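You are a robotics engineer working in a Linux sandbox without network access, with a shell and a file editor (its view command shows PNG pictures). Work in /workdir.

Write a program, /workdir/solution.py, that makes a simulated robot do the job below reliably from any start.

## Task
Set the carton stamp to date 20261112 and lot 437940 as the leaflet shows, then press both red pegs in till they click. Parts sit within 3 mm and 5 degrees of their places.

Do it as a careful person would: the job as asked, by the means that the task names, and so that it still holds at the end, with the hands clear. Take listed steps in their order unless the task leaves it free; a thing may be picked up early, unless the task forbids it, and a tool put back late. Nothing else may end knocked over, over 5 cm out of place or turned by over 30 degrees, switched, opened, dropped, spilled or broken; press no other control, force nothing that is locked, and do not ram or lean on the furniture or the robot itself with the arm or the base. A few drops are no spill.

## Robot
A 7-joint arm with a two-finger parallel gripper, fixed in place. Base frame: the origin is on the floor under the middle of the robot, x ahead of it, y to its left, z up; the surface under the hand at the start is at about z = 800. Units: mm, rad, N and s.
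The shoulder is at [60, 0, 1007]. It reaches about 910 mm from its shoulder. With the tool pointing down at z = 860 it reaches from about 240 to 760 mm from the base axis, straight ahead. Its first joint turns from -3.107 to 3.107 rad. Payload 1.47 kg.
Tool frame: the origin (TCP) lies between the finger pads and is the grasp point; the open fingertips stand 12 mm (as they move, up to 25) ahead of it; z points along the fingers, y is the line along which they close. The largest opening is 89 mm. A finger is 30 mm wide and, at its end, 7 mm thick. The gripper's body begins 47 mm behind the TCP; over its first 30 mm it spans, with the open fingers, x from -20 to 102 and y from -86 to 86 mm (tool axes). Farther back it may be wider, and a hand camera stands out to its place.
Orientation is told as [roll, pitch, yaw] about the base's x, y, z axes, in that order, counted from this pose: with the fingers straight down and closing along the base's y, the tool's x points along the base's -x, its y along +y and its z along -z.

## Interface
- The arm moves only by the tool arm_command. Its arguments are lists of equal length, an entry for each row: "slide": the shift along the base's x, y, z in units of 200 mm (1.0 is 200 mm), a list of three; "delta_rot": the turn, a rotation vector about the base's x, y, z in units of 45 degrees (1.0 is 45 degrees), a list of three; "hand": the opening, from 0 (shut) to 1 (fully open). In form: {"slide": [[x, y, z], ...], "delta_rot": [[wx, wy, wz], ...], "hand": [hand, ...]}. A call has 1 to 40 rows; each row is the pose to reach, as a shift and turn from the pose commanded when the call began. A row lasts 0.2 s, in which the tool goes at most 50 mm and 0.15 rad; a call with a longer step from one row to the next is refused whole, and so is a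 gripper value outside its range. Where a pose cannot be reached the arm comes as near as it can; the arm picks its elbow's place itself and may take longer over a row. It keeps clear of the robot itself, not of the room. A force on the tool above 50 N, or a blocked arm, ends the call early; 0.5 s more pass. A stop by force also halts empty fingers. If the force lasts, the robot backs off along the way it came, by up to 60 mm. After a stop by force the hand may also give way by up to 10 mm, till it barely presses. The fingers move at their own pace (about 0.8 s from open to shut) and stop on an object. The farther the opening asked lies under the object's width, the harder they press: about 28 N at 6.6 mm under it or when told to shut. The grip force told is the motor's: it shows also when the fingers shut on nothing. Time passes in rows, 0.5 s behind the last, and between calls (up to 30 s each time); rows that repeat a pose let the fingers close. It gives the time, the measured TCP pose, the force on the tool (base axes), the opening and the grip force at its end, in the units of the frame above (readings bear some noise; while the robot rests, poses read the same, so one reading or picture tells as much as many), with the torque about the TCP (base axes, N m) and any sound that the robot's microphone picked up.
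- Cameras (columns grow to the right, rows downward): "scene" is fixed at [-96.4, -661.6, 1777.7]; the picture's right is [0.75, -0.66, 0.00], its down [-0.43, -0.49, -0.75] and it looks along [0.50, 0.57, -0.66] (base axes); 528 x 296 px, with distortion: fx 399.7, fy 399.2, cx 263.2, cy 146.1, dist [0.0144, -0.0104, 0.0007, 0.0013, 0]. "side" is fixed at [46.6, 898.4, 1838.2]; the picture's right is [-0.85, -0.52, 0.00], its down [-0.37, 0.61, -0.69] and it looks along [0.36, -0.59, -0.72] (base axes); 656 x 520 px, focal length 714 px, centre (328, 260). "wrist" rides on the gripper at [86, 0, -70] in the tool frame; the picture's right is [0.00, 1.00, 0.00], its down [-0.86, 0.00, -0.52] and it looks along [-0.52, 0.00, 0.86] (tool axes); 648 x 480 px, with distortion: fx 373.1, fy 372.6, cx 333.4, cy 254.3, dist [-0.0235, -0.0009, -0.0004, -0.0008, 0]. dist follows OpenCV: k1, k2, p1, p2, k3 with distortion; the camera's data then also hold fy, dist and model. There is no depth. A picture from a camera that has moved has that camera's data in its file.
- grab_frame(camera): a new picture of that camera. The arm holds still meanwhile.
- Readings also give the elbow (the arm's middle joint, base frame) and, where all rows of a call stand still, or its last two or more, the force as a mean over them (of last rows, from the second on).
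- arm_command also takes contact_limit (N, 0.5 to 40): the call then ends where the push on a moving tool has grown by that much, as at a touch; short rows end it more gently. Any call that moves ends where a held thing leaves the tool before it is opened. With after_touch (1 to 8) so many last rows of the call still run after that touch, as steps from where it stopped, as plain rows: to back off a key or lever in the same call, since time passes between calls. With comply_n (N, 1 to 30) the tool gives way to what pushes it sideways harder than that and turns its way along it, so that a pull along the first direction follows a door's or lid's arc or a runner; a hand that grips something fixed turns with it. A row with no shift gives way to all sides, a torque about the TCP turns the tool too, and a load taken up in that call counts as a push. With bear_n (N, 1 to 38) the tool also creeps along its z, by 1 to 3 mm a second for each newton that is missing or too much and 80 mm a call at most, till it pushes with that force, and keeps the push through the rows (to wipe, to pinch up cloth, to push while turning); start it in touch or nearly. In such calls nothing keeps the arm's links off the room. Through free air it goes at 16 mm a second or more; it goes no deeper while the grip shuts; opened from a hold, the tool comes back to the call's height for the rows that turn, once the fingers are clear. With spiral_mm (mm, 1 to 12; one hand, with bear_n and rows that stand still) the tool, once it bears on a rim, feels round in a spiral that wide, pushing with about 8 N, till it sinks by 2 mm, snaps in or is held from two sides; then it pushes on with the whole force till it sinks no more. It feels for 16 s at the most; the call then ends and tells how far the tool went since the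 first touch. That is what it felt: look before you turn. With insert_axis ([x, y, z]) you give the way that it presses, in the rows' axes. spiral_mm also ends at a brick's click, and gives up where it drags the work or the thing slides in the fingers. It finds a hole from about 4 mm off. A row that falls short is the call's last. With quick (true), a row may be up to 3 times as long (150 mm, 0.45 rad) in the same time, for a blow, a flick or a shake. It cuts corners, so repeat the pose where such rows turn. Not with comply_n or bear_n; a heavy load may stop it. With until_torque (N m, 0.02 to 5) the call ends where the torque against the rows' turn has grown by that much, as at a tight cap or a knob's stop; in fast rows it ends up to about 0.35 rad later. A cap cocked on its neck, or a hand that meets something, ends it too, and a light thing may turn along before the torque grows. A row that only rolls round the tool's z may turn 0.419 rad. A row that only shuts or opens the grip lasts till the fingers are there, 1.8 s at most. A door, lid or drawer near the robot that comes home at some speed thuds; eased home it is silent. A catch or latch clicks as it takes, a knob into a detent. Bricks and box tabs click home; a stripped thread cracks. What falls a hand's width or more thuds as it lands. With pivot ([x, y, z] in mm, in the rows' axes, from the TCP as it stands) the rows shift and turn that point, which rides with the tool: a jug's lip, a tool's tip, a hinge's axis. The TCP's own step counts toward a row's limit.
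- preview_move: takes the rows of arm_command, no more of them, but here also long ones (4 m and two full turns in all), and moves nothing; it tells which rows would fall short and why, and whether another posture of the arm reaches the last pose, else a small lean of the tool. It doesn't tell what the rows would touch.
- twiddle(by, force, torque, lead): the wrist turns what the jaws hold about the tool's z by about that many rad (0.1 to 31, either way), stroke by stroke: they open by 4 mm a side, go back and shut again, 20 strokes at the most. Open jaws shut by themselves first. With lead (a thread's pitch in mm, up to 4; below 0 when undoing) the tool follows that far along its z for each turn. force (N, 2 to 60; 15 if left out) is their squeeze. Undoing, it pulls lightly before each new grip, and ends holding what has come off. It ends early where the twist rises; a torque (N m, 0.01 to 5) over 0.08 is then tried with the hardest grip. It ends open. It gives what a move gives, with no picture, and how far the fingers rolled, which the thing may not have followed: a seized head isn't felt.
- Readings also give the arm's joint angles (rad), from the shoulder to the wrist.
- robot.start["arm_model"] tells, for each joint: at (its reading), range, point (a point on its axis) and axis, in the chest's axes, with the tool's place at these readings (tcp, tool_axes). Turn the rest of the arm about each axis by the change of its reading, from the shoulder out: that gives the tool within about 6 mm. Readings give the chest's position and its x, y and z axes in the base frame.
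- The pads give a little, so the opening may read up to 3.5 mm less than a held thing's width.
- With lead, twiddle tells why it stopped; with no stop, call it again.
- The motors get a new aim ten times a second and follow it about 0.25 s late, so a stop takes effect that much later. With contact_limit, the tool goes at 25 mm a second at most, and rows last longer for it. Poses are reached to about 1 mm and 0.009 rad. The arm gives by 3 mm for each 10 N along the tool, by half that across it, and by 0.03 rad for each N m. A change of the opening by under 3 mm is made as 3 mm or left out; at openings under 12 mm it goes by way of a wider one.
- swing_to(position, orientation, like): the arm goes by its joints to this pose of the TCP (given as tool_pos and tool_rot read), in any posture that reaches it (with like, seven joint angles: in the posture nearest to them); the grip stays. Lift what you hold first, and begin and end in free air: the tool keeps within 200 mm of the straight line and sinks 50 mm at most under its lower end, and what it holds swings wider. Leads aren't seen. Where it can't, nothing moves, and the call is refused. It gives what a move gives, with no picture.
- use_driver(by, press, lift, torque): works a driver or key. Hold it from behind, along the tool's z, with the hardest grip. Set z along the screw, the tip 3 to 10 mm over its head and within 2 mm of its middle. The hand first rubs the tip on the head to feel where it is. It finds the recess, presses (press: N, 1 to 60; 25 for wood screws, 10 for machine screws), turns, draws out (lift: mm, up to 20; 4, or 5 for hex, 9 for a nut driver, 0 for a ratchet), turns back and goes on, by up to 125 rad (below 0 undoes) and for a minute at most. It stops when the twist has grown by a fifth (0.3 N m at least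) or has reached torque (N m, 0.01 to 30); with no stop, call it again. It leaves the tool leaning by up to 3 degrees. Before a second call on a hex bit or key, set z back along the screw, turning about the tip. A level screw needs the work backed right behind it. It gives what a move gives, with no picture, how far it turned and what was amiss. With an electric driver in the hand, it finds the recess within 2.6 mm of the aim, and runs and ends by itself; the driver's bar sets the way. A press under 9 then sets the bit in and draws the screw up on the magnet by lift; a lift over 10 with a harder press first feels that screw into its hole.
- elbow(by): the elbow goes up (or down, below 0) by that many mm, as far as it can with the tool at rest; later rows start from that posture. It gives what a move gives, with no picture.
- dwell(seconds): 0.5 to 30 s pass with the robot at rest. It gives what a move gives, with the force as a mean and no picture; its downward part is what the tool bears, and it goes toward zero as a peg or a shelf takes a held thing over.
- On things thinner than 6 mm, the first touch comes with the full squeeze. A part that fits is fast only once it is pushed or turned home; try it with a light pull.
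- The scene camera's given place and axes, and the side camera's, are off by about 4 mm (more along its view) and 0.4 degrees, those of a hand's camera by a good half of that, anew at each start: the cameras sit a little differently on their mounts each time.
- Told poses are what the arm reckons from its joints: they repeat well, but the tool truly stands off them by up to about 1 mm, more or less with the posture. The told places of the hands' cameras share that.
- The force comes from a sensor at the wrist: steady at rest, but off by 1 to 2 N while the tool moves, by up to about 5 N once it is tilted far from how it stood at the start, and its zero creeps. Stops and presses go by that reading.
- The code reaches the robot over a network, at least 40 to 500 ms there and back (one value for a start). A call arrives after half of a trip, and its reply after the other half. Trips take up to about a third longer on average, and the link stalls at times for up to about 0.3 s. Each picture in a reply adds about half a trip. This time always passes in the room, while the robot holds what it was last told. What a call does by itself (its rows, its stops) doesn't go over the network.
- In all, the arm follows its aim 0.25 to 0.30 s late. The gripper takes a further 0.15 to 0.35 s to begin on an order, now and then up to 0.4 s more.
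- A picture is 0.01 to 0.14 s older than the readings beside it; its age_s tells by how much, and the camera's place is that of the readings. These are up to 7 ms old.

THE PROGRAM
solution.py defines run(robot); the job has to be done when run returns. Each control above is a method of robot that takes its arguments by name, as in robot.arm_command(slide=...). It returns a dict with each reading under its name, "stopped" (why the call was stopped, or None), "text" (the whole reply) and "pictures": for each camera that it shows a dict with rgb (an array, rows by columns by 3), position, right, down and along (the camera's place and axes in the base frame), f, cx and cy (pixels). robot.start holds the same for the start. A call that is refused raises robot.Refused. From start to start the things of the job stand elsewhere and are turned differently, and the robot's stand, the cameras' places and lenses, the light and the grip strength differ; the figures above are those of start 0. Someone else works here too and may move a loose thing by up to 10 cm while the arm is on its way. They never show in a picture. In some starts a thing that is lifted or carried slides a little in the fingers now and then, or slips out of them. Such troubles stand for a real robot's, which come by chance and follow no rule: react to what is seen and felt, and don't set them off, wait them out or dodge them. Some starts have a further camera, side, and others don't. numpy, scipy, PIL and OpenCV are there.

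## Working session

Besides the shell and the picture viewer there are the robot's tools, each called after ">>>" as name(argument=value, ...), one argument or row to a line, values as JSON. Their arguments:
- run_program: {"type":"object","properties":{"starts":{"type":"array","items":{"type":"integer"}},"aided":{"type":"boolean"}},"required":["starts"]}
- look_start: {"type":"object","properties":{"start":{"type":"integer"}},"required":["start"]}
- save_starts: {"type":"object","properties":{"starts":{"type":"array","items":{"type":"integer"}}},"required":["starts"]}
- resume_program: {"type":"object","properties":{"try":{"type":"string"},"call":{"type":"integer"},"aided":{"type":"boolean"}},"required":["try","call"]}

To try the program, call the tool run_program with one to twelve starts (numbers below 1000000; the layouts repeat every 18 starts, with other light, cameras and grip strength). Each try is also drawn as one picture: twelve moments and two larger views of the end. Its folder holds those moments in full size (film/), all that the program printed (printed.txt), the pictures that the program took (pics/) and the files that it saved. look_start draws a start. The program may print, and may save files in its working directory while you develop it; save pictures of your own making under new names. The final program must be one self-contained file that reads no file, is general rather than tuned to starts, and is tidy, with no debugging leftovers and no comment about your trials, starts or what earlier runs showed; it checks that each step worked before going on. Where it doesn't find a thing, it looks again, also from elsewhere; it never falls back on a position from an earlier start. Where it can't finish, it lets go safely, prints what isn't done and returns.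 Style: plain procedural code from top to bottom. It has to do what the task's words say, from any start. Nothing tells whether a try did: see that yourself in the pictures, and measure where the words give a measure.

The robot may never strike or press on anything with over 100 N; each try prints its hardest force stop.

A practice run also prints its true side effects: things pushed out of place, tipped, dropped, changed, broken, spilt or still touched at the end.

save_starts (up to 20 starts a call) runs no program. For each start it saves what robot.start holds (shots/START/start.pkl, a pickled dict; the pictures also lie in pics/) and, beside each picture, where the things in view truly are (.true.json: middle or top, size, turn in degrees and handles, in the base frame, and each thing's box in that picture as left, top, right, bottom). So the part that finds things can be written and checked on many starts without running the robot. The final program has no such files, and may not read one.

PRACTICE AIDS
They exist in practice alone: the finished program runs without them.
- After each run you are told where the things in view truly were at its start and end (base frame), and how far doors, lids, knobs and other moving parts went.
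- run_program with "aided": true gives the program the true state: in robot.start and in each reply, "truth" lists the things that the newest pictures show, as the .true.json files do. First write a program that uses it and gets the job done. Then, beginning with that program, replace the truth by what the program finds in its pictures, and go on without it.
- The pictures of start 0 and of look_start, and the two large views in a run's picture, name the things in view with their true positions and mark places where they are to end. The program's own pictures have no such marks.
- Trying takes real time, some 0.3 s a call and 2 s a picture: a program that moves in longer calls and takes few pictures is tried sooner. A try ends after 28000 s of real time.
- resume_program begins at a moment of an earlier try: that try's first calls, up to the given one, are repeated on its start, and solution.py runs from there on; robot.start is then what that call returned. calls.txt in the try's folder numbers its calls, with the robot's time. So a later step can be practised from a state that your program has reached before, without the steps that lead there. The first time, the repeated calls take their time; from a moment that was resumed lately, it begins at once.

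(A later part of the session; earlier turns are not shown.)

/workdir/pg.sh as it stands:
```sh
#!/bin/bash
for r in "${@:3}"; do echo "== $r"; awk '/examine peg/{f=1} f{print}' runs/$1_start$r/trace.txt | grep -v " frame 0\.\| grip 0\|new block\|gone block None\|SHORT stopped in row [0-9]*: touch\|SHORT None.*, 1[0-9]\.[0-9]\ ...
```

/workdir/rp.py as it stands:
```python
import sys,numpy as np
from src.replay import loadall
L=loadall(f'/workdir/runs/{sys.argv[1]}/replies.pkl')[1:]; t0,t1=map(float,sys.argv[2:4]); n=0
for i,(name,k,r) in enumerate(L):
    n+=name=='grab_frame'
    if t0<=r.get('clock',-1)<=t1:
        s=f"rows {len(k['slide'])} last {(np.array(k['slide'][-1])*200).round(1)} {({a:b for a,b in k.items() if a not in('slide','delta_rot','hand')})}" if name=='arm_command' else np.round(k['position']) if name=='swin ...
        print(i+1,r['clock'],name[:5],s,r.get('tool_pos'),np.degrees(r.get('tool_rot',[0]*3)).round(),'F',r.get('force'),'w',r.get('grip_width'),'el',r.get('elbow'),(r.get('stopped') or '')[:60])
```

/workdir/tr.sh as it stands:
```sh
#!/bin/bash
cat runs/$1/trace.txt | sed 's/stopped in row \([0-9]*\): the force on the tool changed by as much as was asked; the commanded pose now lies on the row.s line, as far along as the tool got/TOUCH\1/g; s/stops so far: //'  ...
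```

>>> run_program(
  starts=[4,6,7,10,11,12,15,16],
)

```text
start 4: the program ran to its end; ended at 255 s after 154 calls; force stops 0; side effects: none; picture: runs/014_start4/film.png
truly, at the start (base frame, mm): brass stamp frame middle [370.0, 43.0, 817.0], turned -90.0 degrees; number two type block middle [683.0, 278.0, 815.0], turned 77.0 degrees; number zero type block middle [666.0, 125.0, 815.0], turned -10.0 degrees; number two type block middle [504.0, 275.0, 815.0], turned 0.0 degrees; number six type block middle [658.0, -31.0, 815.0], turned 26.0 degrees; number one type block middle [503.0, 207.0, 822.0], turned 40.0 degrees; number one type block middle [690.0, -131.0, 815.0], turned -163.0 degrees; number one type block middle [601.0, -39.0, 815.0], turned -131.0 degrees; number two type block middle [736.0, -82.0, 815.0], turned -154.0 degrees; number four type block middle [542.0, -24.0, 815.0], turned -153.0 degrees; number three type block middle [699.0, 344.0, 815.0], turned 99.0 degrees; number seven type block middle [684.0, -82.0, 815.0], turned -148.0 degrees; number nine type block middle [481.0, -127.0, 815.0], turned -11.0 degrees; number four type block middle [577.0, -161.0, 815.0], turned -43.0 degrees; number zero type block middle [739.0, 150.0, 815.0], turned 88.0 degrees; red locking peg middle [704.0, 24.0, 810.0], turned 87.0 degrees
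truly, at the end (base frame, mm): brass stamp frame middle [370.0, 43.0, 817.0], turned -90.0 degrees; number two type block middle [683.0, 278.0, 815.0], turned 77.0 degrees; number zero type block middle [666.0, 125.0, 815.0], turned -10.0 degrees; number two type block middle [504.0, 275.0, 815.0], turned 0.0 degrees; number six type block middle [658.0, -31.0, 815.0], turned 26.0 degrees; number one type block middle [503.0, 207.0, 822.0], turned 40.0 degrees; number one type block middle [690.0, -131.0, 815.0], turned -163.0 degrees; number one type block middle [601.0, -39.0, 815.0], turned -131.0 degrees; number two type block middle [736.0, -82.0, 815.0], turned -154.0 degrees; number four type block middle [542.0, -24.0, 815.0], turned -153.0 degrees; number three type block middle [699.0, 344.0, 815.0], turned 99.0 degrees; number seven type block middle [684.0, -82.0, 815.0], turned -148.0 degrees; number nine type block middle [481.0, -127.0, 815.0], turned -11.0 degrees; number four type block middle [577.0, -161.0, 815.0], turned -43.0 degrees; number zero type block middle [739.0, 150.0, 815.0], turned 88.0 degrees; red locking peg middle [401.0, -53.0, 825.0], turned 91.0 degrees
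The stamp is set to date 20261112 and lot 437940, and both pegs have clicked.

start 6: the program ran to its end; ended at 335 s after 190 calls; force stops 0; side effects: none; picture: runs/014_start6/film.png
truly, at the start (base frame, mm): brass stamp frame middle [623.0, 251.0, 817.0], turned -41.0 degrees; number two type block middle [727.0, 295.0, 815.0], turned -145.0 degrees; number zero type block middle [449.0, 180.0, 815.0], turned 164.0 degrees; number two type block middle [508.0, 360.0, 815.0], turned -126.0 degrees; number six type block middle [559.0, 12.0, 815.0], turned -147.0 degrees; number one type block middle [328.0, 503.0, 815.0], turned -26.0 degrees; number one type block middle [387.0, 555.0, 815.0], turned -139.0 degrees; number one type block middle [438.0, 596.0, 815.0], turned 139.0 degrees; number two type block middle [373.0, 204.0, 815.0], turned 17.0 degrees; number four type block middle [613.0, 451.0, 815.0], turned -65.0 degrees; number three type block middle [419.0, 248.0, 815.0], turned -64.0 degrees; number seven type block middle [551.0, 81.0, 815.0], turned 32.0 degrees; number nine type block middle [570.0, 163.0, 815.0], turned 90.0 degrees; number four type block middle [675.0, -69.0, 815.0], turned 88.0 degrees; number zero type block middle [643.0, 408.0, 815.0], turned 36.0 degrees; red locking peg middle [577.0, 546.0, 810.0], turned -39.0 degrees
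truly, at the end (base frame, mm): brass stamp frame middle [623.0, 251.0, 817.0], turned -41.0 degrees; number two type block middle [727.0, 295.0, 815.0], turned -145.0 degrees; number zero type block middle [449.0, 180.0, 815.0], turned 164.0 degrees; number two type block middle [508.0, 360.0, 815.0], turned -126.0 degrees; number six type block middle [559.0, 12.0, 815.0], turned -147.0 degrees; number one type block middle [328.0, 503.0, 815.0], turned -26.0 degrees; number one type block middle [387.0, 555.0, 815.0], turned -139.0 degrees; number one type block middle [438.0, 596.0, 815.0], turned 139.0 degrees; number two type block middle [373.0, 204.0, 815.0], turned 17.0 degrees; number four type block middle [613.0, 451.0, 815.0], turned -65.0 degrees; number three type block middle [419.0, 248.0, 815.0], turned -64.0 degrees; number seven type block middle [551.0, 81.0, 815.0], turned 32.0 degrees; number nine type block middle [570.0, 163.0, 815.0], turned 90.0 degrees; number four type block middle [675.0, -69.0, 815.0], turned 88.0 degrees; number zero type block middle [643.0, 408.0, 815.0], turned 36.0 degrees; red locking peg middle [680.0, 169.0, 825.0], turned 140.0 degrees
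The stamp is set to date 20261112 and lot 437940, and both pegs have clicked.

start 7: the program ran to its end; ended at 253 s after 157 calls; force stops 0; side effects: none; picture: runs/014_start7/film.png
truly, at the start (base frame, mm): brass stamp frame middle [581.0, 11.0, 817.0], turned -88.0 degrees; number two type block middle [474.0, -25.0, 815.0], turned 93.0 degrees; number zero type block middle [419.0, 236.0, 815.0], turned -105.0 degrees; number two type block middle [510.0, 173.0, 815.0], turned -162.0 degrees; number six type block middle [827.0, -224.0, 815.0], turned -139.0 degrees; number one type block middle [475.0, 418.0, 815.0], turned 102.0 degrees; number one type block middle [436.0, 161.0, 815.0], turned 36.0 degrees; number one type block middle [740.0, 435.0, 815.0], turned 43.0 degrees; number two type block middle [446.0, 81.0, 815.0], turned 45.0 degrees; number four type block middle [613.0, -368.0, 815.0], turned -21.0 degrees; number three type block middle [479.0, 288.0, 815.0], turned 89.0 degrees; number seven type block middle [678.0, -103.0, 815.0], turned -167.0 degrees; number nine type block middle [423.0, -77.0, 815.0], turned 114.0 degrees; number four type block middle [735.0, 14.0, 815.0], turned 18.0 degrees; number zero type block middle [382.0, 123.0, 815.0], turned -134.0 degrees; red locking peg middle [739.0, -51.0, 810.0], turned -73.0 degrees
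truly, at the end (base frame, mm): brass stamp frame middle [581.0, 11.0, 817.0], turned -88.0 degrees; number two type block middle [474.0, -25.0, 815.0], turned 93.0 degrees; number zero type block middle [419.0, 236.0, 815.0], turned -105.0 degrees; number two type block middle [510.0, 173.0, 815.0], turned -162.0 degrees; number six type block middle [827.0, -224.0, 815.0], turned -139.0 degrees; number one type block middle [475.0, 418.0, 815.0], turned 102.0 degrees; number one type block middle [436.0, 161.0, 815.0], turned 36.0 degrees; number one type block middle [740.0, 435.0, 815.0], turned 43.0 degrees; number two type block middle [446.0, 81.0, 815.0], turned 45.0 degrees; number four type block middle [613.0, -368.0, 815.0], turned -21.0 degrees; number three type block middle [479.0, 288.0, 815.0], turned 89.0 degrees; number seven type block middle [678.0, -103.0, 815.0], turned -167.0 degrees; number nine type block middle [423.0, -77.0, 815.0], turned 114.0 degrees; number four type block middle [735.0, 14.0, 815.0], turned 18.0 degrees; number zero type block middle [382.0, 123.0, 815.0], turned -134.0 degrees; red locking peg middle [615.0, -83.0, 825.0], turned 92.0 degrees
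The stamp is set to date 20261112 and lot 437940, and both pegs have clicked.

start 10: the program ran to its end; ended at 297 s after 174 calls; force stops 0; side effects: none; picture: runs/014_start10/film.png
truly, at the start (base frame, mm): brass stamp frame middle [683.0, 59.0, 817.0], turned -2.0 degrees; number two type block middle [618.0, 357.0, 815.0], turned -178.0 degrees; number zero type block middle [404.0, 96.0, 815.0], turned 93.0 degrees; number two type block middle [454.0, -75.0, 815.0], turned 109.0 degrees; number six type block middle [523.0, -85.0, 815.0], turned 7.0 degrees; number one type block middle [550.0, 166.0, 815.0], turned -138.0 degrees; number one type block middle [621.0, 154.0, 821.0], turned 9.0 degrees; number one type block middle [402.0, 160.0, 815.0], turned -179.0 degrees; number two type block middle [553.0, -146.0, 815.0], turned -124.0 degrees; number four type block middle [457.0, -134.0, 815.0], turned -2.0 degrees; number three type block middle [699.0, -72.0, 815.0], turned 46.0 degrees; number seven type block middle [534.0, -339.0, 815.0], turned -13.0 degrees; number nine type block middle [601.0, -44.0, 815.0], turned -173.0 degrees; number four type block middle [668.0, -404.0, 815.0], turned -147.0 degrees; number zero type block middle [826.0, 204.0, 815.0], turned -56.0 degrees; red locking peg middle [813.0, -166.0, 810.0], turned -114.0 degrees
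truly, at the end (base frame, mm): brass stamp frame middle [683.0, 59.0, 817.0], turned -2.0 degrees; number two type block middle [618.0, 357.0, 815.0], turned -178.0 degrees; number zero type block middle [404.0, 96.0, 815.0], turned 93.0 degrees; number two type block middle [454.0, -75.0, 815.0], turned 109.0 degrees; number six type block middle [523.0, -85.0, 815.0], turned 7.0 degrees; number one type block middle [550.0, 166.0, 815.0], turned -138.0 degrees; number one type block middle [621.0, 154.0, 821.0], turned 9.0 degrees; number one type block middle [402.0, 160.0, 815.0], turned -179.0 degrees; number two type block middle [553.0, -146.0, 815.0], turned -124.0 degrees; number four type block middle [457.0, -134.0, 815.0], turned -2.0 degrees; number three type block middle [699.0, -72.0, 815.0], turned 46.0 degrees; number seven type block middle [534.0, -339.0, 815.0], turned -13.0 degrees; number nine type block middle [601.0, -44.0, 815.0], turned -173.0 degrees; number four type block middle [668.0, -404.0, 815.0], turned -147.0 degrees; number zero type block middle [826.0, 204.0, 815.0], turned -56.0 degrees; red locking peg middle [778.0, 30.0, 825.0], turned -2.0 degrees
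The stamp is set to date 20261112 and lot 437940, and both pegs have clicked.

start 11: the program ran to its end; ended at 165 s after 99 calls; force stops 0; side effects: none; picture: runs/014_start11/film.png
truly, at the start (base frame, mm): brass stamp frame middle [613.0, 66.0, 817.0], turned -90.0 degrees; number two type block middle [543.0, 251.0, 815.0], turned -59.0 degrees; number zero type block middle [673.0, 478.0, 815.0], turned -137.0 degrees; number two type block middle [728.0, 143.0, 815.0], turned -58.0 degrees; number six type block middle [687.0, -296.0, 815.0], turned -120.0 degrees; number one type block middle [491.0, 333.0, 815.0], turned -71.0 degrees; number one type block middle [736.0, 95.0, 815.0], turned 141.0 degrees; number one type block middle [737.0, 378.0, 815.0], turned 158.0 degrees; number two type block middle [507.0, 443.0, 815.0], turned 76.0 degrees; number four type block middle [472.0, 34.0, 815.0], turned 58.0 degrees; number three type block middle [601.0, 496.0, 815.0], turned -177.0 degrees; number seven type block middle [491.0, -163.0, 815.0], turned 6.0 degrees; number nine type block middle [515.0, -21.0, 815.0], turned -51.0 degrees; number four type block middle [521.0, -82.0, 815.0], turned -1.0 degrees; number zero type block middle [669.0, 231.0, 814.0], turned 164.0 degrees; red locking peg middle [436.0, 224.0, 810.0], turned 86.0 degrees
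truly, at the end (base frame, mm): brass stamp frame middle [613.0, 66.0, 817.0], turned -90.0 degrees; number two type block middle [543.0, 251.0, 815.0], turned -59.0 degrees; number zero type block middle [673.0, 478.0, 815.0], turned -137.0 degrees; number two type block middle [728.0, 143.0, 815.0], turned -58.0 degrees; number six type block middle [687.0, -296.0, 815.0], turned -120.0 degrees; number one type block middle [491.0, 333.0, 815.0], turned -71.0 degrees; number one type block middle [736.0, 95.0, 815.0], turned 141.0 degrees; number one type block middle [737.0, 378.0, 815.0], turned 158.0 degrees; number two type block middle [507.0, 443.0, 815.0], turned 76.0 degrees; number four type block middle [472.0, 34.0, 815.0], turned 58.0 degrees; number three type block middle [601.0, 496.0, 815.0], turned -177.0 degrees; number seven type block middle [491.0, -163.0, 815.0], turned 6.0 degrees; number nine type block middle [515.0, -21.0, 815.0], turned -51.0 degrees; number four type block middle [521.0, -82.0, 815.0], turned -1.0 degrees; number zero type block middle [669.0, 231.0, 814.0], turned 164.0 degrees; red locking peg middle [644.0, -30.0, 825.0], turned 90.0 degrees
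Stopped: it found no way there; nothing moved
Not done, by row and pocket: lot 9

start 12: the program ran to its end; ended at 453 s after 250 calls; force stops 0; side effects: none; picture: runs/014_start12/film.png
truly, at the start (base frame, mm): brass stamp frame middle [763.0, 21.0, 817.0], turned -94.0 degrees; number two type block middle [552.0, -46.0, 815.0], turned -32.0 degrees; number zero type block middle [518.0, 170.0, 815.0], turned 94.0 degrees; number two type block middle [607.0, 454.0, 815.0], turned -34.0 degrees; number six type block middle [601.0, 88.0, 815.0], turned -67.0 degrees; number one type block middle [851.0, 269.0, 815.0], turned -168.0 degrees; number one type block middle [645.0, -42.0, 815.0], turned -137.0 degrees; number one type block middle [654.0, 167.0, 815.0], turned 40.0 degrees; number two type block middle [642.0, 401.0, 810.0], turned -83.0 degrees; number four type block middle [685.0, -317.0, 815.0], turned 109.0 degrees; number three type block middle [730.0, 360.0, 821.0], turned 118.0 degrees; number seven type block middle [770.0, -346.0, 815.0], turned -133.0 degrees; number nine type block middle [602.0, -90.0, 815.0], turned -74.0 degrees; number four type block middle [544.0, -163.0, 815.0], turned -49.0 degrees; number zero type block middle [613.0, 30.0, 815.0], turned 66.0 degrees; red locking peg middle [538.0, 95.0, 810.0], turned 162.0 degrees
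truly, at the end (base frame, mm): brass stamp frame middle [806.0, 5.0, 817.0], turned -92.0 degrees; number two type block middle [552.0, -46.0, 815.0], turned -32.0 degrees; number zero type block middle [518.0, 170.0, 815.0], turned 94.0 degrees; number two type block middle [607.0, 454.0, 815.0], turned -34.0 degrees; number six type block middle [601.0, 88.0, 815.0], turned -67.0 degrees; number one type block middle [851.0, 269.0, 815.0], turned -168.0 degrees; number one type block middle [645.0, -42.0, 815.0], turned -137.0 degrees; number one type block middle [654.0, 167.0, 815.0], turned 40.0 degrees; number two type block middle [642.0, 401.0, 810.0], turned -83.0 degrees; number four type block middle [685.0, -317.0, 815.0], turned 109.0 degrees; number three type block middle [730.0, 360.0, 821.0], turned 118.0 degrees; number seven type block middle [770.0, -346.0, 815.0], turned -133.0 degrees; number nine type block middle [602.0, -90.0, 815.0], turned -74.0 degrees; number four type block middle [544.0, -163.0, 815.0], turned -49.0 degrees; number zero type block middle [613.0, 30.0, 815.0], turned 66.0 degrees; red locking peg middle [834.0, -92.0, 825.0], turned -92.0 degrees
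Stopped: debug time cap
The stamp is set to date 20261112 and lot 437940, and both pegs have clicked.

start 15: the program ran to its end; ended at 313 s after 199 calls; force stops 0; side effects: none; picture: runs/014_start15/film.png
truly, at the start (base frame, mm): brass stamp frame middle [579.0, 20.0, 817.0], turned -97.0 degrees; number two type block middle [377.0, 168.0, 815.0], turned 72.0 degrees; number zero type block middle [578.0, 229.0, 821.0], turned -22.0 degrees; number two type block middle [548.0, 354.0, 815.0], turned 48.0 degrees; number six type block middle [647.0, -147.0, 815.0], turned -63.0 degrees; number one type block middle [397.0, 292.0, 815.0], turned 151.0 degrees; number one type block middle [633.0, 396.0, 815.0], turned 91.0 degrees; number one type block middle [686.0, 82.0, 815.0], turned 33.0 degrees; number two type block middle [701.0, 27.0, 815.0], turned -136.0 degrees; number four type block middle [511.0, -395.0, 815.0], turned 61.0 degrees; number three type block middle [764.0, 325.0, 815.0], turned 18.0 degrees; number seven type block middle [541.0, -144.0, 815.0], turned 41.0 degrees; number nine type block middle [445.0, -211.0, 815.0], turned -25.0 degrees; number four type block middle [435.0, -265.0, 815.0], turned -30.0 degrees; number zero type block middle [509.0, 269.0, 815.0], turned -138.0 degrees; red locking peg middle [425.0, -14.0, 810.0], turned 178.0 degrees
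truly, at the end (base frame, mm): brass stamp frame middle [579.0, 20.0, 817.0], turned -97.0 degrees; number two type block middle [377.0, 168.0, 815.0], turned 72.0 degrees; number zero type block middle [578.0, 229.0, 821.0], turned -22.0 degrees; number two type block middle [548.0, 354.0, 815.0], turned 48.0 degrees; number six type block middle [647.0, -147.0, 815.0], turned -63.0 degrees; number one type block middle [397.0, 292.0, 815.0], turned 151.0 degrees; number one type block middle [633.0, 396.0, 815.0], turned 91.0 degrees; number one type block middle [686.0, 82.0, 815.0], turned 33.0 degrees; number two type block middle [701.0, 27.0, 815.0], turned -136.0 degrees; number four type block middle [511.0, -395.0, 815.0], turned 61.0 degrees; number three type block middle [764.0, 325.0, 815.0], turned 18.0 degrees; number seven type block middle [541.0, -144.0, 815.0], turned 41.0 degrees; number nine type block middle [445.0, -211.0, 815.0], turned -25.0 degrees; number four type block middle [435.0, -265.0, 815.0], turned -30.0 degrees; number zero type block middle [509.0, 269.0, 815.0], turned -138.0 degrees; red locking peg middle [598.0, -79.0, 825.0], turned 84.0 degrees
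The stamp is set to date 20261112 and lot 437940, and both pegs have clicked.

start 16: the program ran to its end; ended at 294 s after 176 calls; force stops 0; side effects: none; picture: runs/014_start16/film.png
truly, at the start (base frame, mm): brass stamp frame middle [627.0, -60.0, 817.0], turned -90.0 degrees; number two type block middle [683.0, 238.0, 821.0], turned 111.0 degrees; number zero type block middle [728.0, -52.0, 815.0], turned 165.0 degrees; number two type block middle [451.0, 87.0, 815.0], turned -167.0 degrees; number six type block middle [460.0, 12.0, 815.0], turned -74.0 degrees; number one type block middle [575.0, 330.0, 815.0], turned 83.0 degrees; number one type block middle [745.0, 62.0, 815.0], turned -41.0 degrees; number one type block middle [518.0, 66.0, 815.0], turned 8.0 degrees; number two type block middle [539.0, -64.0, 815.0], turned -38.0 degrees; number four type block middle [651.0, -445.0, 815.0], turned 33.0 degrees; number three type block middle [779.0, 268.0, 815.0], turned -124.0 degrees; number seven type block middle [496.0, -124.0, 815.0], turned 173.0 degrees; number nine type block middle [736.0, -212.0, 815.0], turned 78.0 degrees; number four type block middle [591.0, -212.0, 815.0], turned -112.0 degrees; number zero type block middle [754.0, 180.0, 815.0], turned -83.0 degrees; red locking peg middle [530.0, -191.0, 810.0], turned -116.0 degrees
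truly, at the end (base frame, mm): brass stamp frame middle [627.0, -60.0, 817.0], turned -90.0 degrees; number two type block middle [683.0, 238.0, 821.0], turned 111.0 degrees; number zero type block middle [728.0, -52.0, 815.0], turned 165.0 degrees; number two type block middle [451.0, 87.0, 815.0], turned -167.0 degrees; number six type block middle [460.0, 12.0, 815.0], turned -74.0 degrees; number one type block middle [575.0, 330.0, 815.0], turned 83.0 degrees; number one type block middle [745.0, 62.0, 815.0], turned -41.0 degrees; number one type block middle [518.0, 66.0, 815.0], turned 8.0 degrees; number two type block middle [539.0, -64.0, 815.0], turned -38.0 degrees; number four type block middle [651.0, -445.0, 815.0], turned 33.0 degrees; number three type block middle [779.0, 268.0, 815.0], turned -124.0 degrees; number seven type block middle [496.0, -124.0, 815.0], turned 173.0 degrees; number nine type block middle [736.0, -212.0, 815.0], turned 78.0 degrees; number four type block middle [591.0, -212.0, 815.0], turned -112.0 degrees; number zero type block middle [754.0, 180.0, 815.0], turned -83.0 degrees; red locking peg middle [602.0, -156.0, 825.0], turned 91.0 degrees
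The stamp is set to date 20261112 and lot 437940, and both pegs have clicked.
```

```bash
cd /workdir && for s in 4 12 10; do echo "== $s"; grep -v "new block\|gone block None\|SHORT stopped in row [0-9]*: the force on the tool ch" runs/014_start$s/trace.txt | sed 's/  */ /g; s/\[.mean force.*//; s/\["stopped in row.*//' | cut -c1-130 | awk '/examine peg|take frame|dragged/{f=1} f{print}' | head -75; done
```

```text
== 4
55s L16 examine peg None [702. 27. 814.]
66s L20 identify peg None 0.0 [0.68 0.67 0.36 0.34 0.2 ] [703.9 29.9 809.8] [-1. 0.01 0.02]
73s L21 take peg 0.82 True [-0.5 -0.2 0. ] [703. 30. 810.] lean 1 open 41
81s L22 gripped 0.74 [0. 0. 0.] [-0.1 -0.4 -0. ] [-0.2 -0.1 0.5] [ 0.1 0. -0.2] 28.0
87s L23 grip 0.61 0.74 0.2 [-0. 0. 0.]
91s L23 down [-1. 0.4 -0.1] [-0.1, 0.2, 0.9] lean 0 90
100s L24 take peg 0.73 True [0.7 0. 0. ] [ 440. -190. 810.] lean 60 open 41
105s L25 gripped 0.48 [0. 0. 0.] [ 0.1 -0.2 0.2] [-0.5 -0.6 0.2] [ 0. 0. -0.3] 28.0
112s L26 grip 0.38 0.48 0.1 [ 0. 0. -0.]
116s L26 down [-0.4 0.2 -0.2] [-1.0, 0.5, 3.9] lean 30 0
121s L27 take peg 0.74 True [0.2 0.1 0. ] [ 440. -190. 815.] lean 0 open 29
129s L28 gripped 0.55 [ 0. 0. -0.3] [-0.2 -0.3 0. ] [ 0. 0.2 -0.1] [ 0. -0.4 0.2] 16.0
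133s L29 grip 0.51 0.55 0.1 [-0. 0. -0.1]
133s L29 frame (30.5, 8) 0.63 [-1. 1.1 0.5]
139s L29 in peg [ 0.6 -0.5 18.3] [0.8 0.5 9.7] [0.2, -2.4, 1.3] lean 0 16.0 
141s L29 bear [0.7 0.7 9.3] [-2.6, -2.0, 7.4] 
158s L29 spiral [ 1. -0. 4.5] [1.8, 1.1, 7.2] 
159s L29 press [ 0.4 -1. 4.2] [ 0. -0.1 0.4] [-2.5, 2.3, 13.8] [0.0, 0.08, 0.05] []
160s L29 press [ 0.2 -0.9 3.7] [ 0. -0.4 0.3] [-3.5, 2.2, 19.6] [0.01, 0.12, 0.0] []
161s L29 press [ 0.3 -0.6 3.2] [-0.4 -0.4 0.1] [-5.2, 1.2, 24.3] [-0.05, 0.19, -0.03] []
162s L29 press [ 0.3 -0.6 -0.9] [-0.5 -0.5 0.1] [-1.4, 0.9, 19.8] [-0.08, 0.1, -0.05] ['heard: snap']
163s L29 ease [401.1, -52.1, 850.7] [7.9, -2.6, 0.5]
164s L29 ease [401.2, -52.1, 850.7] [3.2, -0.2, 2.9]
166s L29 ease [401.2, -52.1, 850.8] [4.2, -0.4, 0.5]
167s L29 ease [401.3, -52.1, 850.8] [1.4, 0.0, 2.4]
170s L30 sits 0.92 [-0.1 0.7 -0.1] 0.9
170s L30 examine peg None [ 484. -307. 814.]
184s L34 identify peg None 0.0 [0.61 0.6 0.32 0.31 0.22] [ 486. -304.6 809.4] [-1. 0.01 -0.05]
193s L35 take peg 0.67 True [-0.1 0.3 0. ] [ 486. -304. 809.] lean 63 open 41
198s L36 gripped 0.42 [0. 0. 0.] [ 0.1 -0.3 0.2] [-0.3 0.1 -0.1] [ 0. 0.2 -0.1] 28.0
205s L37 grip 0.44 0.42 0.0 [-0. 0. 0.]
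209s L37 down [ 0.1 -0.1 -0.1] [-0.6, 0.5, 3.6] lean 30 0
214s L38 take peg 0.75 True [ 0.2 -0.2 0. ] [ 440. -190. 815.] lean 0 open 29
220s L39 gripped 0.45 [ 0. -0. 0.3] [ 0.1 -0.3 -0. ] [-0.3 0.3 0.2] [ 0.4 0.1 -0.1] 16.0
224s L40 grip 0.53 0.45 0.3 [-0. 0. -0.]
224s L40 frame (-25.5, 8) 0.71 [0. 0.5 0.6]
230s L40 in peg [-0.7 0.4 17.9] [-0. 0.4 6. ] [1.1, 0.0, -3.3] lean 0 16.0 
232s L40 bear [0.3 0.7 4.8] [-3.1, 2.4, 8.4] 
233s L40 press [ 0.8 -0.1 4.1] [-0.2 -0.2 0. ] [-4.8, 0.3, 13.4] [-0.04, 0.2, 0.06] []
234s L40 press [0.7 0.1 2.9] [-0.2 -0.2 0.1] [-5.1, 1.8, 17.0] [0.01, 0.2, 0.06] []
236s L40 press [ 0.4 -0.1 -0.6] [-0.3 -0.5 -0. ] [-1.8, 0.1, 13.9] [0.01, 0.14, 0.03] ['heard: snap']
237s L40 ease [345.0, -51.7, 851.7] [4.7, -1.0, 0.0]
238s L40 ease [345.0, -51.6, 851.7] [2.8, -2.0, 0.7]
239s L40 ease [345.1, -51.6, 851.7] [2.9, 0.6, -1.0]
240s L40 ease [345.2, -51.6, 851.7] [0.7, -0.8, 3.2]
241s L40 ease [345.2, -51.6, 851.7] [2.1, -1.3, 1.4]
244s L41 sits 0.93 [-0.3 0.8 0.2] 0.8
252s L44 sits 0.84 [ 0.3 0.6 -0. ] 0.9
252s L44 sits 0.87 [0.2 1.1 0.3] 1.7
== 12
117s L24 dragged [-93. -0.5 -0. ] [-90.1 0.3 -0.4] [7.7, 0.1, 0.2]
127s L26 frame lost 0.18
127s L26 frame lost 0.24
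135s L29 find_frame [740. 6.] 6.85 3
150s L30 dragged [-18. -0.2 -0. ] [-15. -1.1 0.2] [9.4, 0.1, 0.3]
159s L32 examine peg None [535. 93. 814.]
174s L36 identify peg None 0.0 [0.71 0.7 0.41 0.38 0.28] [533.6 96.2 810.3] [-1. -0.01 0.02]
181s L37 take peg 0.77 True [-0.2 -0.4 0. ] [533. 96. 810.] lean 1 open 41
188s L38 gripped 0.42 [0. 0. 0.] [0.2 0.4 0. ] [-0.1 0.9 -0.5] [ 0.1 -0.6 -0.4] 28.1
196s L39 grip 0.42 0.42 0.2 [ 0. 0. -0.]
201s L39 down [0.4 0.4 0.5] [-0.2, 0.2, -0.1] lean 1 90
213s L40 take peg 0.53 True [-0.9 0.2 0. ] [559. 290. 810.] lean 60 open 41
221s L41 gripped 0.43 [0. 0. 0.] [0.2 0.8 0.3] [-0.9 -0.1 -0.1] [-0.3 -0.1 0. ] 28.1
229s L42 grip 0.51 0.43 0.0 [-0. -0. -0.]
233s L42 down [ 0.5 -0. 0.5] [0.1, 0.3, 0.8] lean 30 0
238s L43 take peg 0.68 True [-0.6 0.3 0. ] [530. 50. 815.] lean 10 open 29
246s L44 gripped 0.43 [0. 0. 0.] [-0.4 0.3 0.1] [-0. 0.4 -0.2] [ 0.1 -0.1 -0.2] 15.5
254s L45 grip 0.53 0.43 0.2 [ 0.1 0.1 -0.4]
254s L45 frame (30.5, 8) 0.81 [-0.9 0.2 0.4]
260s L45 in peg [ 0.3 0.1 17.4] [-0.6 0.2 9.9] [0.6, 0.9, 1.2] lean 10 15.5 
263s L45 bear [-0.2 0.5 8.4] [-1.9, 2.0, 7.8] 
280s L45 spiral [-0.3 -0.2 4.2] [-0.3, -0.9, 6.9] 
281s L45 press [-0.3 0.2 4.2] [-0.5 -0.6 0. ] [-3.2, -0.8, 10.9] [-0.06, 0.05, 0.01] []
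282s L45 press [-0.3 0.1 4.2] [-0.4 -0.7 0. ] [-5.1, -0.5, 14.5] [-0.01, 0.13, 0.01] []
283s L45 press [-0.5 0.1 4. ] [-0.4 -1.1 -0. ] [-4.8, -0.3, 17.4] [-0.01, 0.05, -0.04] []
284s L45 press [-0.7 0.3 3.7] [-0.3 -1.3 -0. ] [-4.8, 0.3, 20.2] [0.02, 0.05, -0.04] []
285s L45 press [-0.3 1.1 -0.6] [-0.3 -1.4 0.1] [2.3, 0.0, 16.6] [0.0, -0.02, -0.04] ['heard: snap']
286s L45 ease [757.4, -91.0, 853.8] [4.4, -0.5, 8.5]
288s L45 ease [757.6, -91.0, 853.8] [3.5, -0.5, 4.8]
289s L45 ease [757.6, -91.0, 853.8] [4.6, -0.6, 2.2]
290s L45 ease [757.8, -91.0, 853.8] [2.3, -0.5, 2.3]
291s L45 ease [757.8, -91.4, 853.7] [2.7, -0.6, 1.0]
292s L45 ease [757.9, -91.4, 853.7] [1.9, -1.0, 0.3]
295s L46 sits 0.84 [-0.1 0.2 0.5] 0.2
295s L46 examine peg None [580. 222. 814.]
309s L50 identify peg None 0.0 [0.63 0.63 0.39 0.27 0.24] [579.5 224.3 810. ] [-1. 0.01 0.03]
316s L51 take peg 0.81 True [0.3 0.2 0. ] [579. 224. 810.] lean 58 open 41
323s L52 gripped 0.62 [0. 0. 0.] [-0.1 0.5 -0.1] [-0.8 0.4 -0.1] [-0.2 -0.4 -0.2] 28.1
330s L53 grip 0.56 0.62 0.1 [ 0. 0. -0.]
334s L53 down [-0.1 0.1 0.4] [-0.7, 0.3, 1.2] lean 30 0
339s L54 take peg 0.74 True [-0. 0.8 0. ] [560. 261. 815.] lean 0 open 29
344s L55 gripped 0.62 [-0. -0. 0.2] [-0.2 0.4 0. ] [ 0.3 -0.4 -0.1] [0.5 0. 0.2] 15.9
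351s L56 grip 0.6 0.62 0.2 [-0. -0. 0.2]
351s L56 frame (-25.5, 8) 0.68 [-0.9 0.7 0.6]
355s L56 in peg [-0. -0.3 17.7] [0. 0.9 9.4] [-0.8, -0.1, 1.5] lean 0 15.9 
357s L56 bear [0.1 0.9 8.6] [-2.8, -0.3, 7.3] 
374s L56 spiral [0.3 0. 4.1] [2.9, 0.9, 6.1] 
375s L56 press [ 0.4 -0.2 4.1] [-0. -0.8 0.1] [-2.1, 1.6, 11.5] [-0.05, -0.07, -0.01] []
376s L56 press [ 0.3 -0.1 4.1] [-0.1 -0.9 -0.1] [-3.6, 1.1, 15.2] [-0.07, 0.0, 0.0] []
377s L56 press [ 0.2 -0.4 3.7] [-0.1 -1.1 0.1] [-3.7, 1.8, 18.0] [-0.07, 0.0, 0.01] []
378s L56 press [ 0.2 -0.3 3.6] [-0.2 -1.2 -0. ] [-4.5, 1.2, 20.8] [-0.06, 0.03, 0.01] []
380s L56 press [ 0.2 -0.9 -0.7] [-0.2 -1.3 0.1] [-1.2, 0.2, 18.5] [-0.07, 0.06, 0.03] ['heard: snap']
381s L56 ease [704.1, -91.1, 851.3] [5.5, -0.9, 7.4]
382s L56 ease [704.1, -91.1, 851.3] [6.3, -0.3, 3.8]
383s L56 ease [704.2, -91.1, 851.3] [3.9, 0.0, 2.5]
384s L56 ease [704.3, -91.1, 851.3] [2.9, -0.4, 1.8]
385s L56 ease [704.5, -91.0, 851.3] [1.5, -0.9, 1.8]
388s L57 sits 0.91 [-0.1 0.5 -0.1] 0.8
406s L58 SHORT None [-19.8 1.6 -5.4] [-9.7, 1.6, 0.1] [0.131, 1.201, -0.012, 0.513, 0.003, 1.442, -1.442]
406s L58 dragged [88.9 -1.8 -0. ] [69.1 -0.2 -5.4] [-9.7, 1.6, 0.1]
410s L58 SHORT None [ 4.4 -1. 4.7] [-0.4, 0.0, 0.4] [0.134, 0.97, -0.019, 0.77, 0.007, 1.4, -1.471]
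429s L61 SHORT None [-5.3 1. -1.5] [-12.9, 1.3, 0.3] [0.134, 0.956, -0.003, 0.993, -0.03, 1.042, 0.18]
429s L61 dragged [23.9 -0. -0. ] [18.6 1. -1.5] [-12.9, 1.3, 0.3]
432s L61 SHORT None [ 4.7 -1.5 1.9] [-0.5, 0.3, -0.1] [0.127, 0.923, 0.002, 0.904, -0.03, 1.143, 0.152]
451s L64 dragged [ 9.9 -0.4 -0. ] [ 5.4 0.7 -0.2] [-13.0, 1.2, 3.4]
== 10
54s L16 examine peg None [772. -78. 814.]
68s L20 identify peg None 0.0 [0.63 0.63 0.31 0.27 0.17] [772.7 -77.4 809.9] [-1. 0. 0.]
73s L21 take peg 0.79 True [-0.3 -1. 0. ] [772. -78. 810.] lean 10 open 41
80s L22 gripped 0.33 [0. 0. 0.] [-0.1 0.1 -0. ] [-0.4 0. 0.3] [-0.5 0.2 0.4] 27.9
88s L23 grip 0.38 0.33 0.1 [ 0. 0. -0.]
92s L23 down [ 0.8 0.2 -0.4] [-0.1, -0.1, 0.8] lean 10 90
104s L24 take peg 0.45 True [-0.6 0.4 0. ] [530. 261. 810.] lean 60 open 41
111s L25 gripped 0.41 [0. 0. 0.] [0.5 0.2 0.8] [-0.7 0.1 -0.1] [-0.3 0.2 0.3] 27.9
120s L26 grip 0.36 0.41 0.1 [ 0. -0. -0.]
124s L26 down [ 0.1 0. -0.2] [0.1, -0.6, 0.6] lean 30 0
130s L27 take peg 0.71 True [-0.4 0.3 0. ] [530. 260. 815.] lean 10 open 29
137s L28 gripped 0.43 [-0. 0. -0.2] [0.2 0.3 0. ] [-0.9 -0.1 0.6] [ 0. -0.1 0. ] 16.0
145s L29 grip 0.45 0.43 0.0 [-0. 0. 0.1]
145s L29 frame (30.5, 8) 0.76 [ 0.9 -1. 0.3]
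149s L29 in peg [-0.2 0.4 17.3] [0.3 0.2 9.1] [-0.3, 0.0, 1.1] lean 10 16.0 
151s L29 bear [0.3 0.3 8. ] [-3.7, -0.4, 7.4] 
168s L29 spiral [0.3 0.5 4.2] [2.7, -1.2, 8.7] 
169s L29 press [0.4 0.7 4.2] [-0.1 -1. 0. ] [1.2, -1.5, 10.5] [-0.08, -0.13, 0.05] []
170s L29 press [0.4 0.7 4.1] [ 0.1 -1. 0.1] [0.3, -1.1, 14.1] [-0.03, -0.05, 0.01] []
171s L29 press [0.3 0.7 3.5] [ 0.1 -1. -0. ] [-2.2, -1.1, 17.7] [-0.01, 0.05, 0.02] []
172s L29 press [0.3 0.7 3.2] [ 0.1 -1.2 -0.1] [-3.7, -1.4, 20.8] [-0.02, 0.08, 0.01] []
173s L29 press [-0.3 0.5 -2.1] [ 0.2 -1.2 -0. ] [-0.5, -0.9, 17.4] [0.03, -0.04, 0.01] ['heard: snap']
174s L29 ease [777.7, 86.4, 853.2] [4.9, 0.4, 8.9]
175s L29 ease [777.8, 86.4, 853.2] [4.9, 0.0, 3.8]
176s L29 ease [777.9, 86.4, 853.2] [2.6, 0.0, 3.2]
178s L29 ease [777.9, 86.5, 853.3] [3.0, -1.0, 1.5]
179s L29 ease [778.0, 86.5, 853.3] [2.3, -0.8, 1.6]
180s L29 ease [778.0, 86.5, 853.3] [3.0, -0.8, 0.3]
183s L30 sits 0.81 [0.4 1.1 0.1] 1.8
183s L30 examine peg None [ 809. -168. 814.]
195s L34 gone peg None [976. 192. 814.] [0.]
195s L34 identify peg None 0.0 [0.51 0.5 0.31 0.29 0.19] [ 810.9 -170.7 809.9] [-1. -0.02 0.06]
200s L35 take peg 0.51 True [-0.6 0.5 0. ] [ 811. -171. 810.] lean 21 open 53
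206s L36 gripped 0.39 [0. 0. 0.] [ 0.3 -0.3 0.1] [-0.1 0.5 -0.1] [-0.2 0.1 -0.2] 40.7
213s L37 grip 0.46 0.39 0.5 [-0. 0. -0.]
217s L37 down [-0. -0.3 -0.1] [0.0, -0.4, 0.7] lean 20 90
227s L38 take peg 0.49 True [0.1 0. 0. ] [530. 260. 810.] lean 60 open 41
234s L39 gripped 0.41 [0. 0. 0.] [ 0.4 -0.1 0.7] [ 0. 0.2 -0.1] [ 0.2 -0.1 -0.2] 27.9
243s L40 grip 0.37 0.41 0.1 [-0. 0. 0.]
246s L40 down [ 0.6 0.2 -0. ] [-1.1, -0.6, 3.3] lean 30 0
252s L41 take peg 0.78 True [-0.5 0.1 0. ] [530. 260. 815.] lean 10 open 29
257s L42 gripped 0.52 [-0. 0. -0.3] [0.1 0.4 0. ] [ 0.4 -0.6 -0.2] [-0.3 -0.2 -0.4] 16.0
265s L43 grip 0.4 0.52 0.2 [-0.1 0. 0.3]
265s L43 frame (-25.5, 8) 0.74 [ 1.1 -0.6 0.9]
271s L43 in peg [ 0.3 -0.3 18.3] [-0.1 -0.2 4.7] [1.0, -0.1, -3.9] lean 10 16.0 
273s L43 bear [ 0.7 -0.2 4.1] [-5.0, -0.7, 8.5] 
274s L43 press [ 0.6 -0.2 3.8] [ 0.2 -0.8 0.3] [-3.0, -0.3, 9.5] [0.04, 0.06, 0.01] []
276s L43 press [ 0.7 -0.1 3.1] [ 0.2 -0.9 0.3] [-4.9, -0.3, 12.6] [0.06, 0.12, 0.01] []
276s L43 press [ 0.4 -0.2 -1. ] [ 0.2 -1.1 0.3] [-2.7, -0.6, 11.1] [0.03, 0.02, 0.02] ['heard: snap']
278s L43 ease [774.9, 29.9, 853.7] [1.2, -0.6, 5.3]
279s L43 ease [774.9, 29.9, 853.7] [3.6, -0.5, 1.6]
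280s L43 ease [774.9, 29.9, 853.7] [2.4, 0.1, 2.0]
281s L43 ease [774.9, 29.9, 853.7] [3.1, 0.0, 0.8]
282s L43 ease [775.1, 29.9, 853.7] [-0.1, -0.3, 2.9]
283s L43 ease [775.0, 29.9, 853.7] [3.2, 0.7, 0.9]
286s L44 sits 0.77 [0.4 0.1 0.1] 1.0
295s L47 sits 0.82 [ 0.6 0.6 -0.5] 0.4
295s L47 sits 0.79 [ 0.7 0.2 -0.4] 1.2
```

```bash
cd /workdir && grep -v "new block\|gone block None" runs/014_start12/trace.txt | head -24 | cut -c1-170; python3 rp.py 014_start12 56 152 | cut -c1-170; tail -8 runs/014_start11/trace.txt | cut -c1-200;  python3 rp.py 014_start11 150 170 | cut -c1-170
```

```text
0s L0 find_frame [763.  18.] 2.13 2
25s L9 find_frame [768.  23.] 6.13 9
25s L9 leaflet [937.  59.] 2.08 0.53
25s L9 carton [737. 558.] 2.15
25s L9 board [ 731. -208.] 4.08
25s L9 board [731. 291.] 3.87
44s L13 frame [763.1  21.1] 0.81 [-1.3  0.3  0.7] [0.05 0.09]
44s L13 new peg [535.  93. 814.] 429
44s L13 new peg [580. 222. 814.] 419
44s L13 parts 3 2 0 1 8 8 4 9 5 2 5 4 7 1 6 0 1 block? block? peg? peg? block? block? block?
72s L17 bad width 0.0
85s L20 frame lost 0.19
85s L20 frame lost 0.13
85s L20 frame lost 0.18
94s L23 find_frame [815.   4.] 6.48 3
117s L24 dragged [-93.   -0.5  -0. ] [-90.1   0.3  -0.4] [7.7, 0.1, 0.2]
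127s L26 frame lost 0.18
127s L26 frame lost 0.24
135s L29 find_frame [740.   6.] 6.85 3
150s L30 dragged [-18.   -0.2  -0. ] [-15.   -1.1   0.2] [9.4, 0.1, 0.3]
159s L32 examine peg None [535.  93. 814.]
174s L36 identify peg None 0.0 [0.71 0.7  0.41 0.38 0.28] [533.6  96.2 810.3] [-1.   -0.01  0.02]
181s L37 take peg 0.77 True [-0.2 -0.4  0. ] [533.  96. 810.] lean 1 open 41
188s L38 gripped 0.42 [0. 0. 0.] [0.2 0.4 0. ] [-0.1  0.9 -0.5] [ 0.1 -0.6 -0.4] 28.1
33 57.7 swing [712. -87. 955.] [711.8, -86.3, 954.2] [-48.  16. 163.] F [0.1, 0.1, -0.1] w 14.1 el [247.0, -75.9, 1226.0] 
34 58.9 arm_c rows 2 last [ -0.   -0.9 -32.4] {} [711.7, -87.5, 922.4] [-48.  16. 163.] F [-0.1, 0.5, 0.2] w 14.1 el [255.1, -80.3, 1217.9] 
36 62.6 arm_c rows 1 last [0 0 0] {} [711.6, -87.5, 922.1] [-48.  16. 163.] F [-0.1, 0.2, -0.2] w 35.9 el [255.1, -80.3, 1217.9] 
37 65.5 swing [744. 106. 897.] [743.9, 104.8, 896.5] [  0.   0. -94.] F [0.3, 0.4, 0.1] w 35.9 el [321.1, 40.2, 1145.1] 
39 67.7 arm_c rows 4 last [  0.9   1.5 -21.6] {} [744.3, 106.7, 875.4] [ -0.  -0. -95.] F [0.0, 0.4, -0.3] w 40.7 el [324.0, 42.0, 1139.2] 
40 70.5 arm_c rows 7 last [  0.1  -0.1 -30.6] {'contact_limit': 7} [744.7, 107.3, 845.2] [  0.   0. -94.] F [0.0, 0.6, 0.2] w 40.7 el [325.0, 42.0, 1136.0] 
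41 72.2 arm_c rows 1 last [0 0 0] {} [744.8, 107.3, 845.2] [  0.   0. -94.] F [0.0, 0.6, 0.2] w 0.0 el [325.0, 42.0, 1136.0] 
42 74.1 arm_c rows 1 last [0 0 0] {} [744.8, 107.4, 845.2] [  0.   0. -94.] F [0.0, 0.6, 0.2] w 40.7 el [325.0, 42.0, 1136.0] 
43 75.7 arm_c rows 4 last [ 0.  0. 52.] {} [744.5, 107.3, 896.5] [  0.   0. -94.] F [0.0, 0.4, 0.2] w 40.7 el [321.9, 41.2, 1141.9] 
44 77.2 arm_c rows 1 last [0 0 0] {} [744.6, 107.4, 896.9] [  0.   0. -94.] F [-0.2, 0.4, 0.1] w 13.7 el [321.9, 41.2, 1141.9] 
45 78.8 swing [ 719.  -31. 1023.] [719.3, -30.0, 1022.3] [ 12.  22. -85.] F [-0.7, 0.4, 0.0] w 13.7 el [256.0, -40.1, 1228.1] 
47 81.3 swing [ 711. -131.  964.] [710.8, -131.0, 964.1] [-48.  16. 163.] F [-0.1, 0.4, 0.2] w 13.7 el [252.0, -95.1, 1213.9] 
49 84.8 swing [711. 173. 962.] [711.4, 173.3, 962.0] [  48.   16. -163.] F [0.0, 0.5, 0.1] w 13.7 el [262.1, 112.0, 1193.9] 
51 86.7 swing [ 742.   87. 1042.] [742.4, 87.6, 1042.1] [ 12.  22. 155.] F [0.3, 0.3, -0.2] w 13.7 el [276.9, 55.8, 1203.1] 
53 88.9 swing [ 699.  -93. 1013.] [699.0, -93.1, 1014.1] [ -0. -23.  60.] F [0.0, 0.5, 0.0] w 13.7 el [242.0, -49.9, 1237.1] 
55 94.5 swing [ 649.   85. 1013.] [649.4, 85.1, 1013.5] [  0. -23. -30.] F [0.0, 0.5, 0.3] w 13.7 el [163.1, 22.0, 1285.9] 
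57 98.5 arm_c rows 1 last [0 0 0] {} [649.4, 85.1, 1013.6] [  0. -23. -30.] F [0.2, 0.3, 0.6] w 35.5 el [162.1, 22.1, 1285.8] 
58 102.2 swing [796.  91. 897.] [795.7, 91.1, 897.7] [ -0.  10. 174.] F [0.1, 0.3, -0.2] w 35.5 el [330.1, 38.2, 1125.1] 
60 104.1 arm_c rows 4 last [ -0.5  -0.3 -22.1] {} [795.0, 90.3, 875.9] [  0.  10. 174.] F [0.0, 0.7, 0.0] w 57.0 el [332.0, 39.0, 1123.1] 
61 105.2 arm_c rows 2 last [ 0.6  0.6 -0.4] {} [796.1, 91.1, 875.1] [ -0.  10. 174.] F [0.5, 0.6, 0.4] w 57.0 el [331.0, 39.1, 1124.1] 
62 106.3 arm_c rows 2 last [-0.5 -0.2  0.4] {} [796.0, 91.0, 875.7] [  0.  10. 174.] F [0.0, 0.1, 0.2] w 57.0 el [333.2, 39.1, 1120.0] 
63 108.4 arm_c rows 7 last [ -0.4  -0.1 -30.2] {'contact_limit': 7} [794.9, 90.7, 845.6] [ -0.  10. 174.] F [-0.2, 0.3, 0.4] w 57.0 el [332.1, 39.1, 1119.9] 
64 110.2 arm_c rows 1 last [0 0 0] {} [794.9, 90.6, 845.6] [  0.  10. 174.] F [-0.6, 0.1, 0.3] w 44.0 el [332.1, 39.1, 1119.9] 
65 117.3 arm_c rows 32 last [-93.   -0.5   0. ] {'contact_limit': 30} [704.8, 90.9, 845.2] [  0.  11. 176.] F [7.7, 0.1, 0.2] w 45.5 el [268.1, 34.8, 1217.0] 
66 119.0 arm_c rows 1 last [0 0 0] {} [704.7, 90.9, 845.4] [  0.  11. 176.] F [-0.1, 0.1, -0.2] w 53.3 el [268.1, 34.8, 1217.0] 
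67 120.7 arm_c rows 5 last [ 0.  0. 52.] {} [702.2, 90.2, 897.6] [ -0.  10. 174.] F [-0.1, 0.1, 0.1] w 53.3 el [253.0, 31.9, 1232.0] 
68 122.8 swing [708.   6. 984.] [707.9, 7.3, 983.5] [   0.   11. -180.] F [-0.1, 0.2, 0.1] w 53.3 el [236.1, 4.1, 1247.0] 
70 127.3 swing [656. -37. 965.] [656.7, -35.9, 964.6] [  0. -23.  30.] F [0.1, 0.2, 0.1] w 53.3 el [173.9, -12.0, 1282.1] 
72 129.6 swing [ 681.   56. 1043.] [681.0, 55.9, 1042.5] [-12.  22.  85.] F [-0.3, 0.8, 0.1] w 53.3 el [222.9, 42.1, 1253.0] 
74 132.1 swing [674. 172. 976.] [674.4, 172.3, 975.4] [  48.   16. -163.] F [-0.2, -0.2, 0.0] w 53.3 el [232.8, 106.0, 1225.0] 
76 135.4 swing [ 674. -161.  978.] [674.4, -160.5, 977.6] [-48.  16. 164.] F [-0.2, 0.5, 0.2] w 53.3 el [229.0, -102.0, 1230.2] 
78 140.5 swing [715.  90. 897.] [714.5, 91.0, 897.1] [  0.  -0. -90.] F [-0.2, 0.3, -0.1] w 53.3 el [294.0, 28.9, 1188.1] 
80 142.6 arm_c rows 4 last [  0.6  -0.6 -21.9] {} [715.2, 89.7, 874.7] [  0.  -0. -90.] F [-0.3, 0.3, 0.5] w 41.1 el [298.0, 28.9, 1183.9] 
81 143.7 arm_c rows 2 last [-0.1  0.7  0.1] {} [715.1, 91.0, 875.1] [ -0.   0. -90.] F [0.0, 0.1, 0.0] w 41.1 el [297.9, 28.0, 1183.0] 
82 144.8 arm_c rows 2 last [-0.  -0.6 -0.3] {} [715.4, 90.1, 874.6] [  0.  -0. -90.] F [-0.2, 0.4, 0.5] w 41.1 el [297.8, 29.1, 1184.0] 
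83 146.7 arm_c rows 6 last [ -0.3   0.3 -29.8] {'contact_limit': 7} [715.1, 90.5, 844.8] [  0.  -0. -90.] F [-0.3, 0.4, 0.2] w 41.1 el [303.2, 29.0, 1177.0] 
84 148.2 arm_c rows 1 last [0 0 0] {} [715.0, 91.0, 844.8] [  0.   0. -90.] F [0.3, 0.4, 0.6] w 28.1 el [303.2, 29.0, 1177.0] 
85 150.3 arm_c rows 7 last [-18.   -0.2   0. ] {'contact_limit': 30} [700.0, 89.9, 845.0] [  0.   0. -89.] F [9.4, 0.1, 0.3] w 28.1 el [291.1, 26.9, 1193.2] 
86 152.0 arm_c rows 1 last [0 0 0] {} [699.8, 89.8, 845.0] [  0.   0. -89.] F [0.2, 0.3, 0.4] w 35.5 el [291.1, 26.9, 1193.2] 
141s L26 ease [643.2, -29.0, 851.5] [2.4, 0.2, 0.0]
144s L27 sits 0.9 [-0.2  1.1 -0. ] 0.8
144s L27 examine peg None [373.  30. 814.]
156s L31 gone block None [176. 271. 814.] [0. 0.]
156s L31 identify peg None 0.0 [0.68 0.66 0.31 0.29 0.22] [372.8  28.4 810.6] [-1.   -0.   -0.02]
161s L32 new peg [364.  81. 814.] 368
161s L32 gone peg None [373.  28. 811.] [0.]
161s L32 changed
86 150.8 swing [374.  -7. 922.] [374.3, -7.2, 921.6] [  0. -23.  90.] F [-0.5, -0.2, -0.2] w 23.6 el [-2.8, 21.0, 1297.0] 
88 153.0 swing [411.  31. 922.] [410.7, 31.2, 922.0] [   0.  -24. -180.] F [-0.8, -0.3, 1.3] w 23.6 el [111.0, 4.0, 1300.0] 
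90 155.6 swing [354.  62. 922.] [354.7, 62.4, 922.1] [  0. -23. -60.] F [-0.3, 0.2, -0.4] w 23.6 el [-44.1, -51.0, 1280.9] 
92 159.3 arm_c rows 1 last [0 0 0] {} [354.8, 62.3, 922.0] [  0. -23. -60.] F [-0.5, 0.3, -0.5] w 35.6 el [-44.1, -51.0, 1280.9] 
93 160.7 swing [373.  31. 882.] [373.2, 30.8, 881.1] [  0.  -1. -92.] F [-0.8, 0.4, -0.2] w 35.6 el [-9.0, -9.9, 1296.1] 
95 162.4 arm_c rows 1 last [0 0 0] {} [372.9, 31.2, 881.2] [  0.  -1. -92.] F [-0.6, 0.5, -0.4] w 13.6 el [-10.0, -10.1, 1295.8] 
96 163.9 swing [ 368.   22. 1033.] [367.8, 21.7, 1033.3] [   0.   11. -120.] F [0.0, 0.2, -0.4] w 13.6 el [-82.8, 2.9, 1268.0] 
98 165.2 arm_c rows 2 last [0. 0. 0.] {} [368.1, 21.7, 1032.6] [   0.   11. -120.] F [-0.3, 0.0, -0.7] w 13.6 el [-82.8, 2.9, 1268.0] 
```

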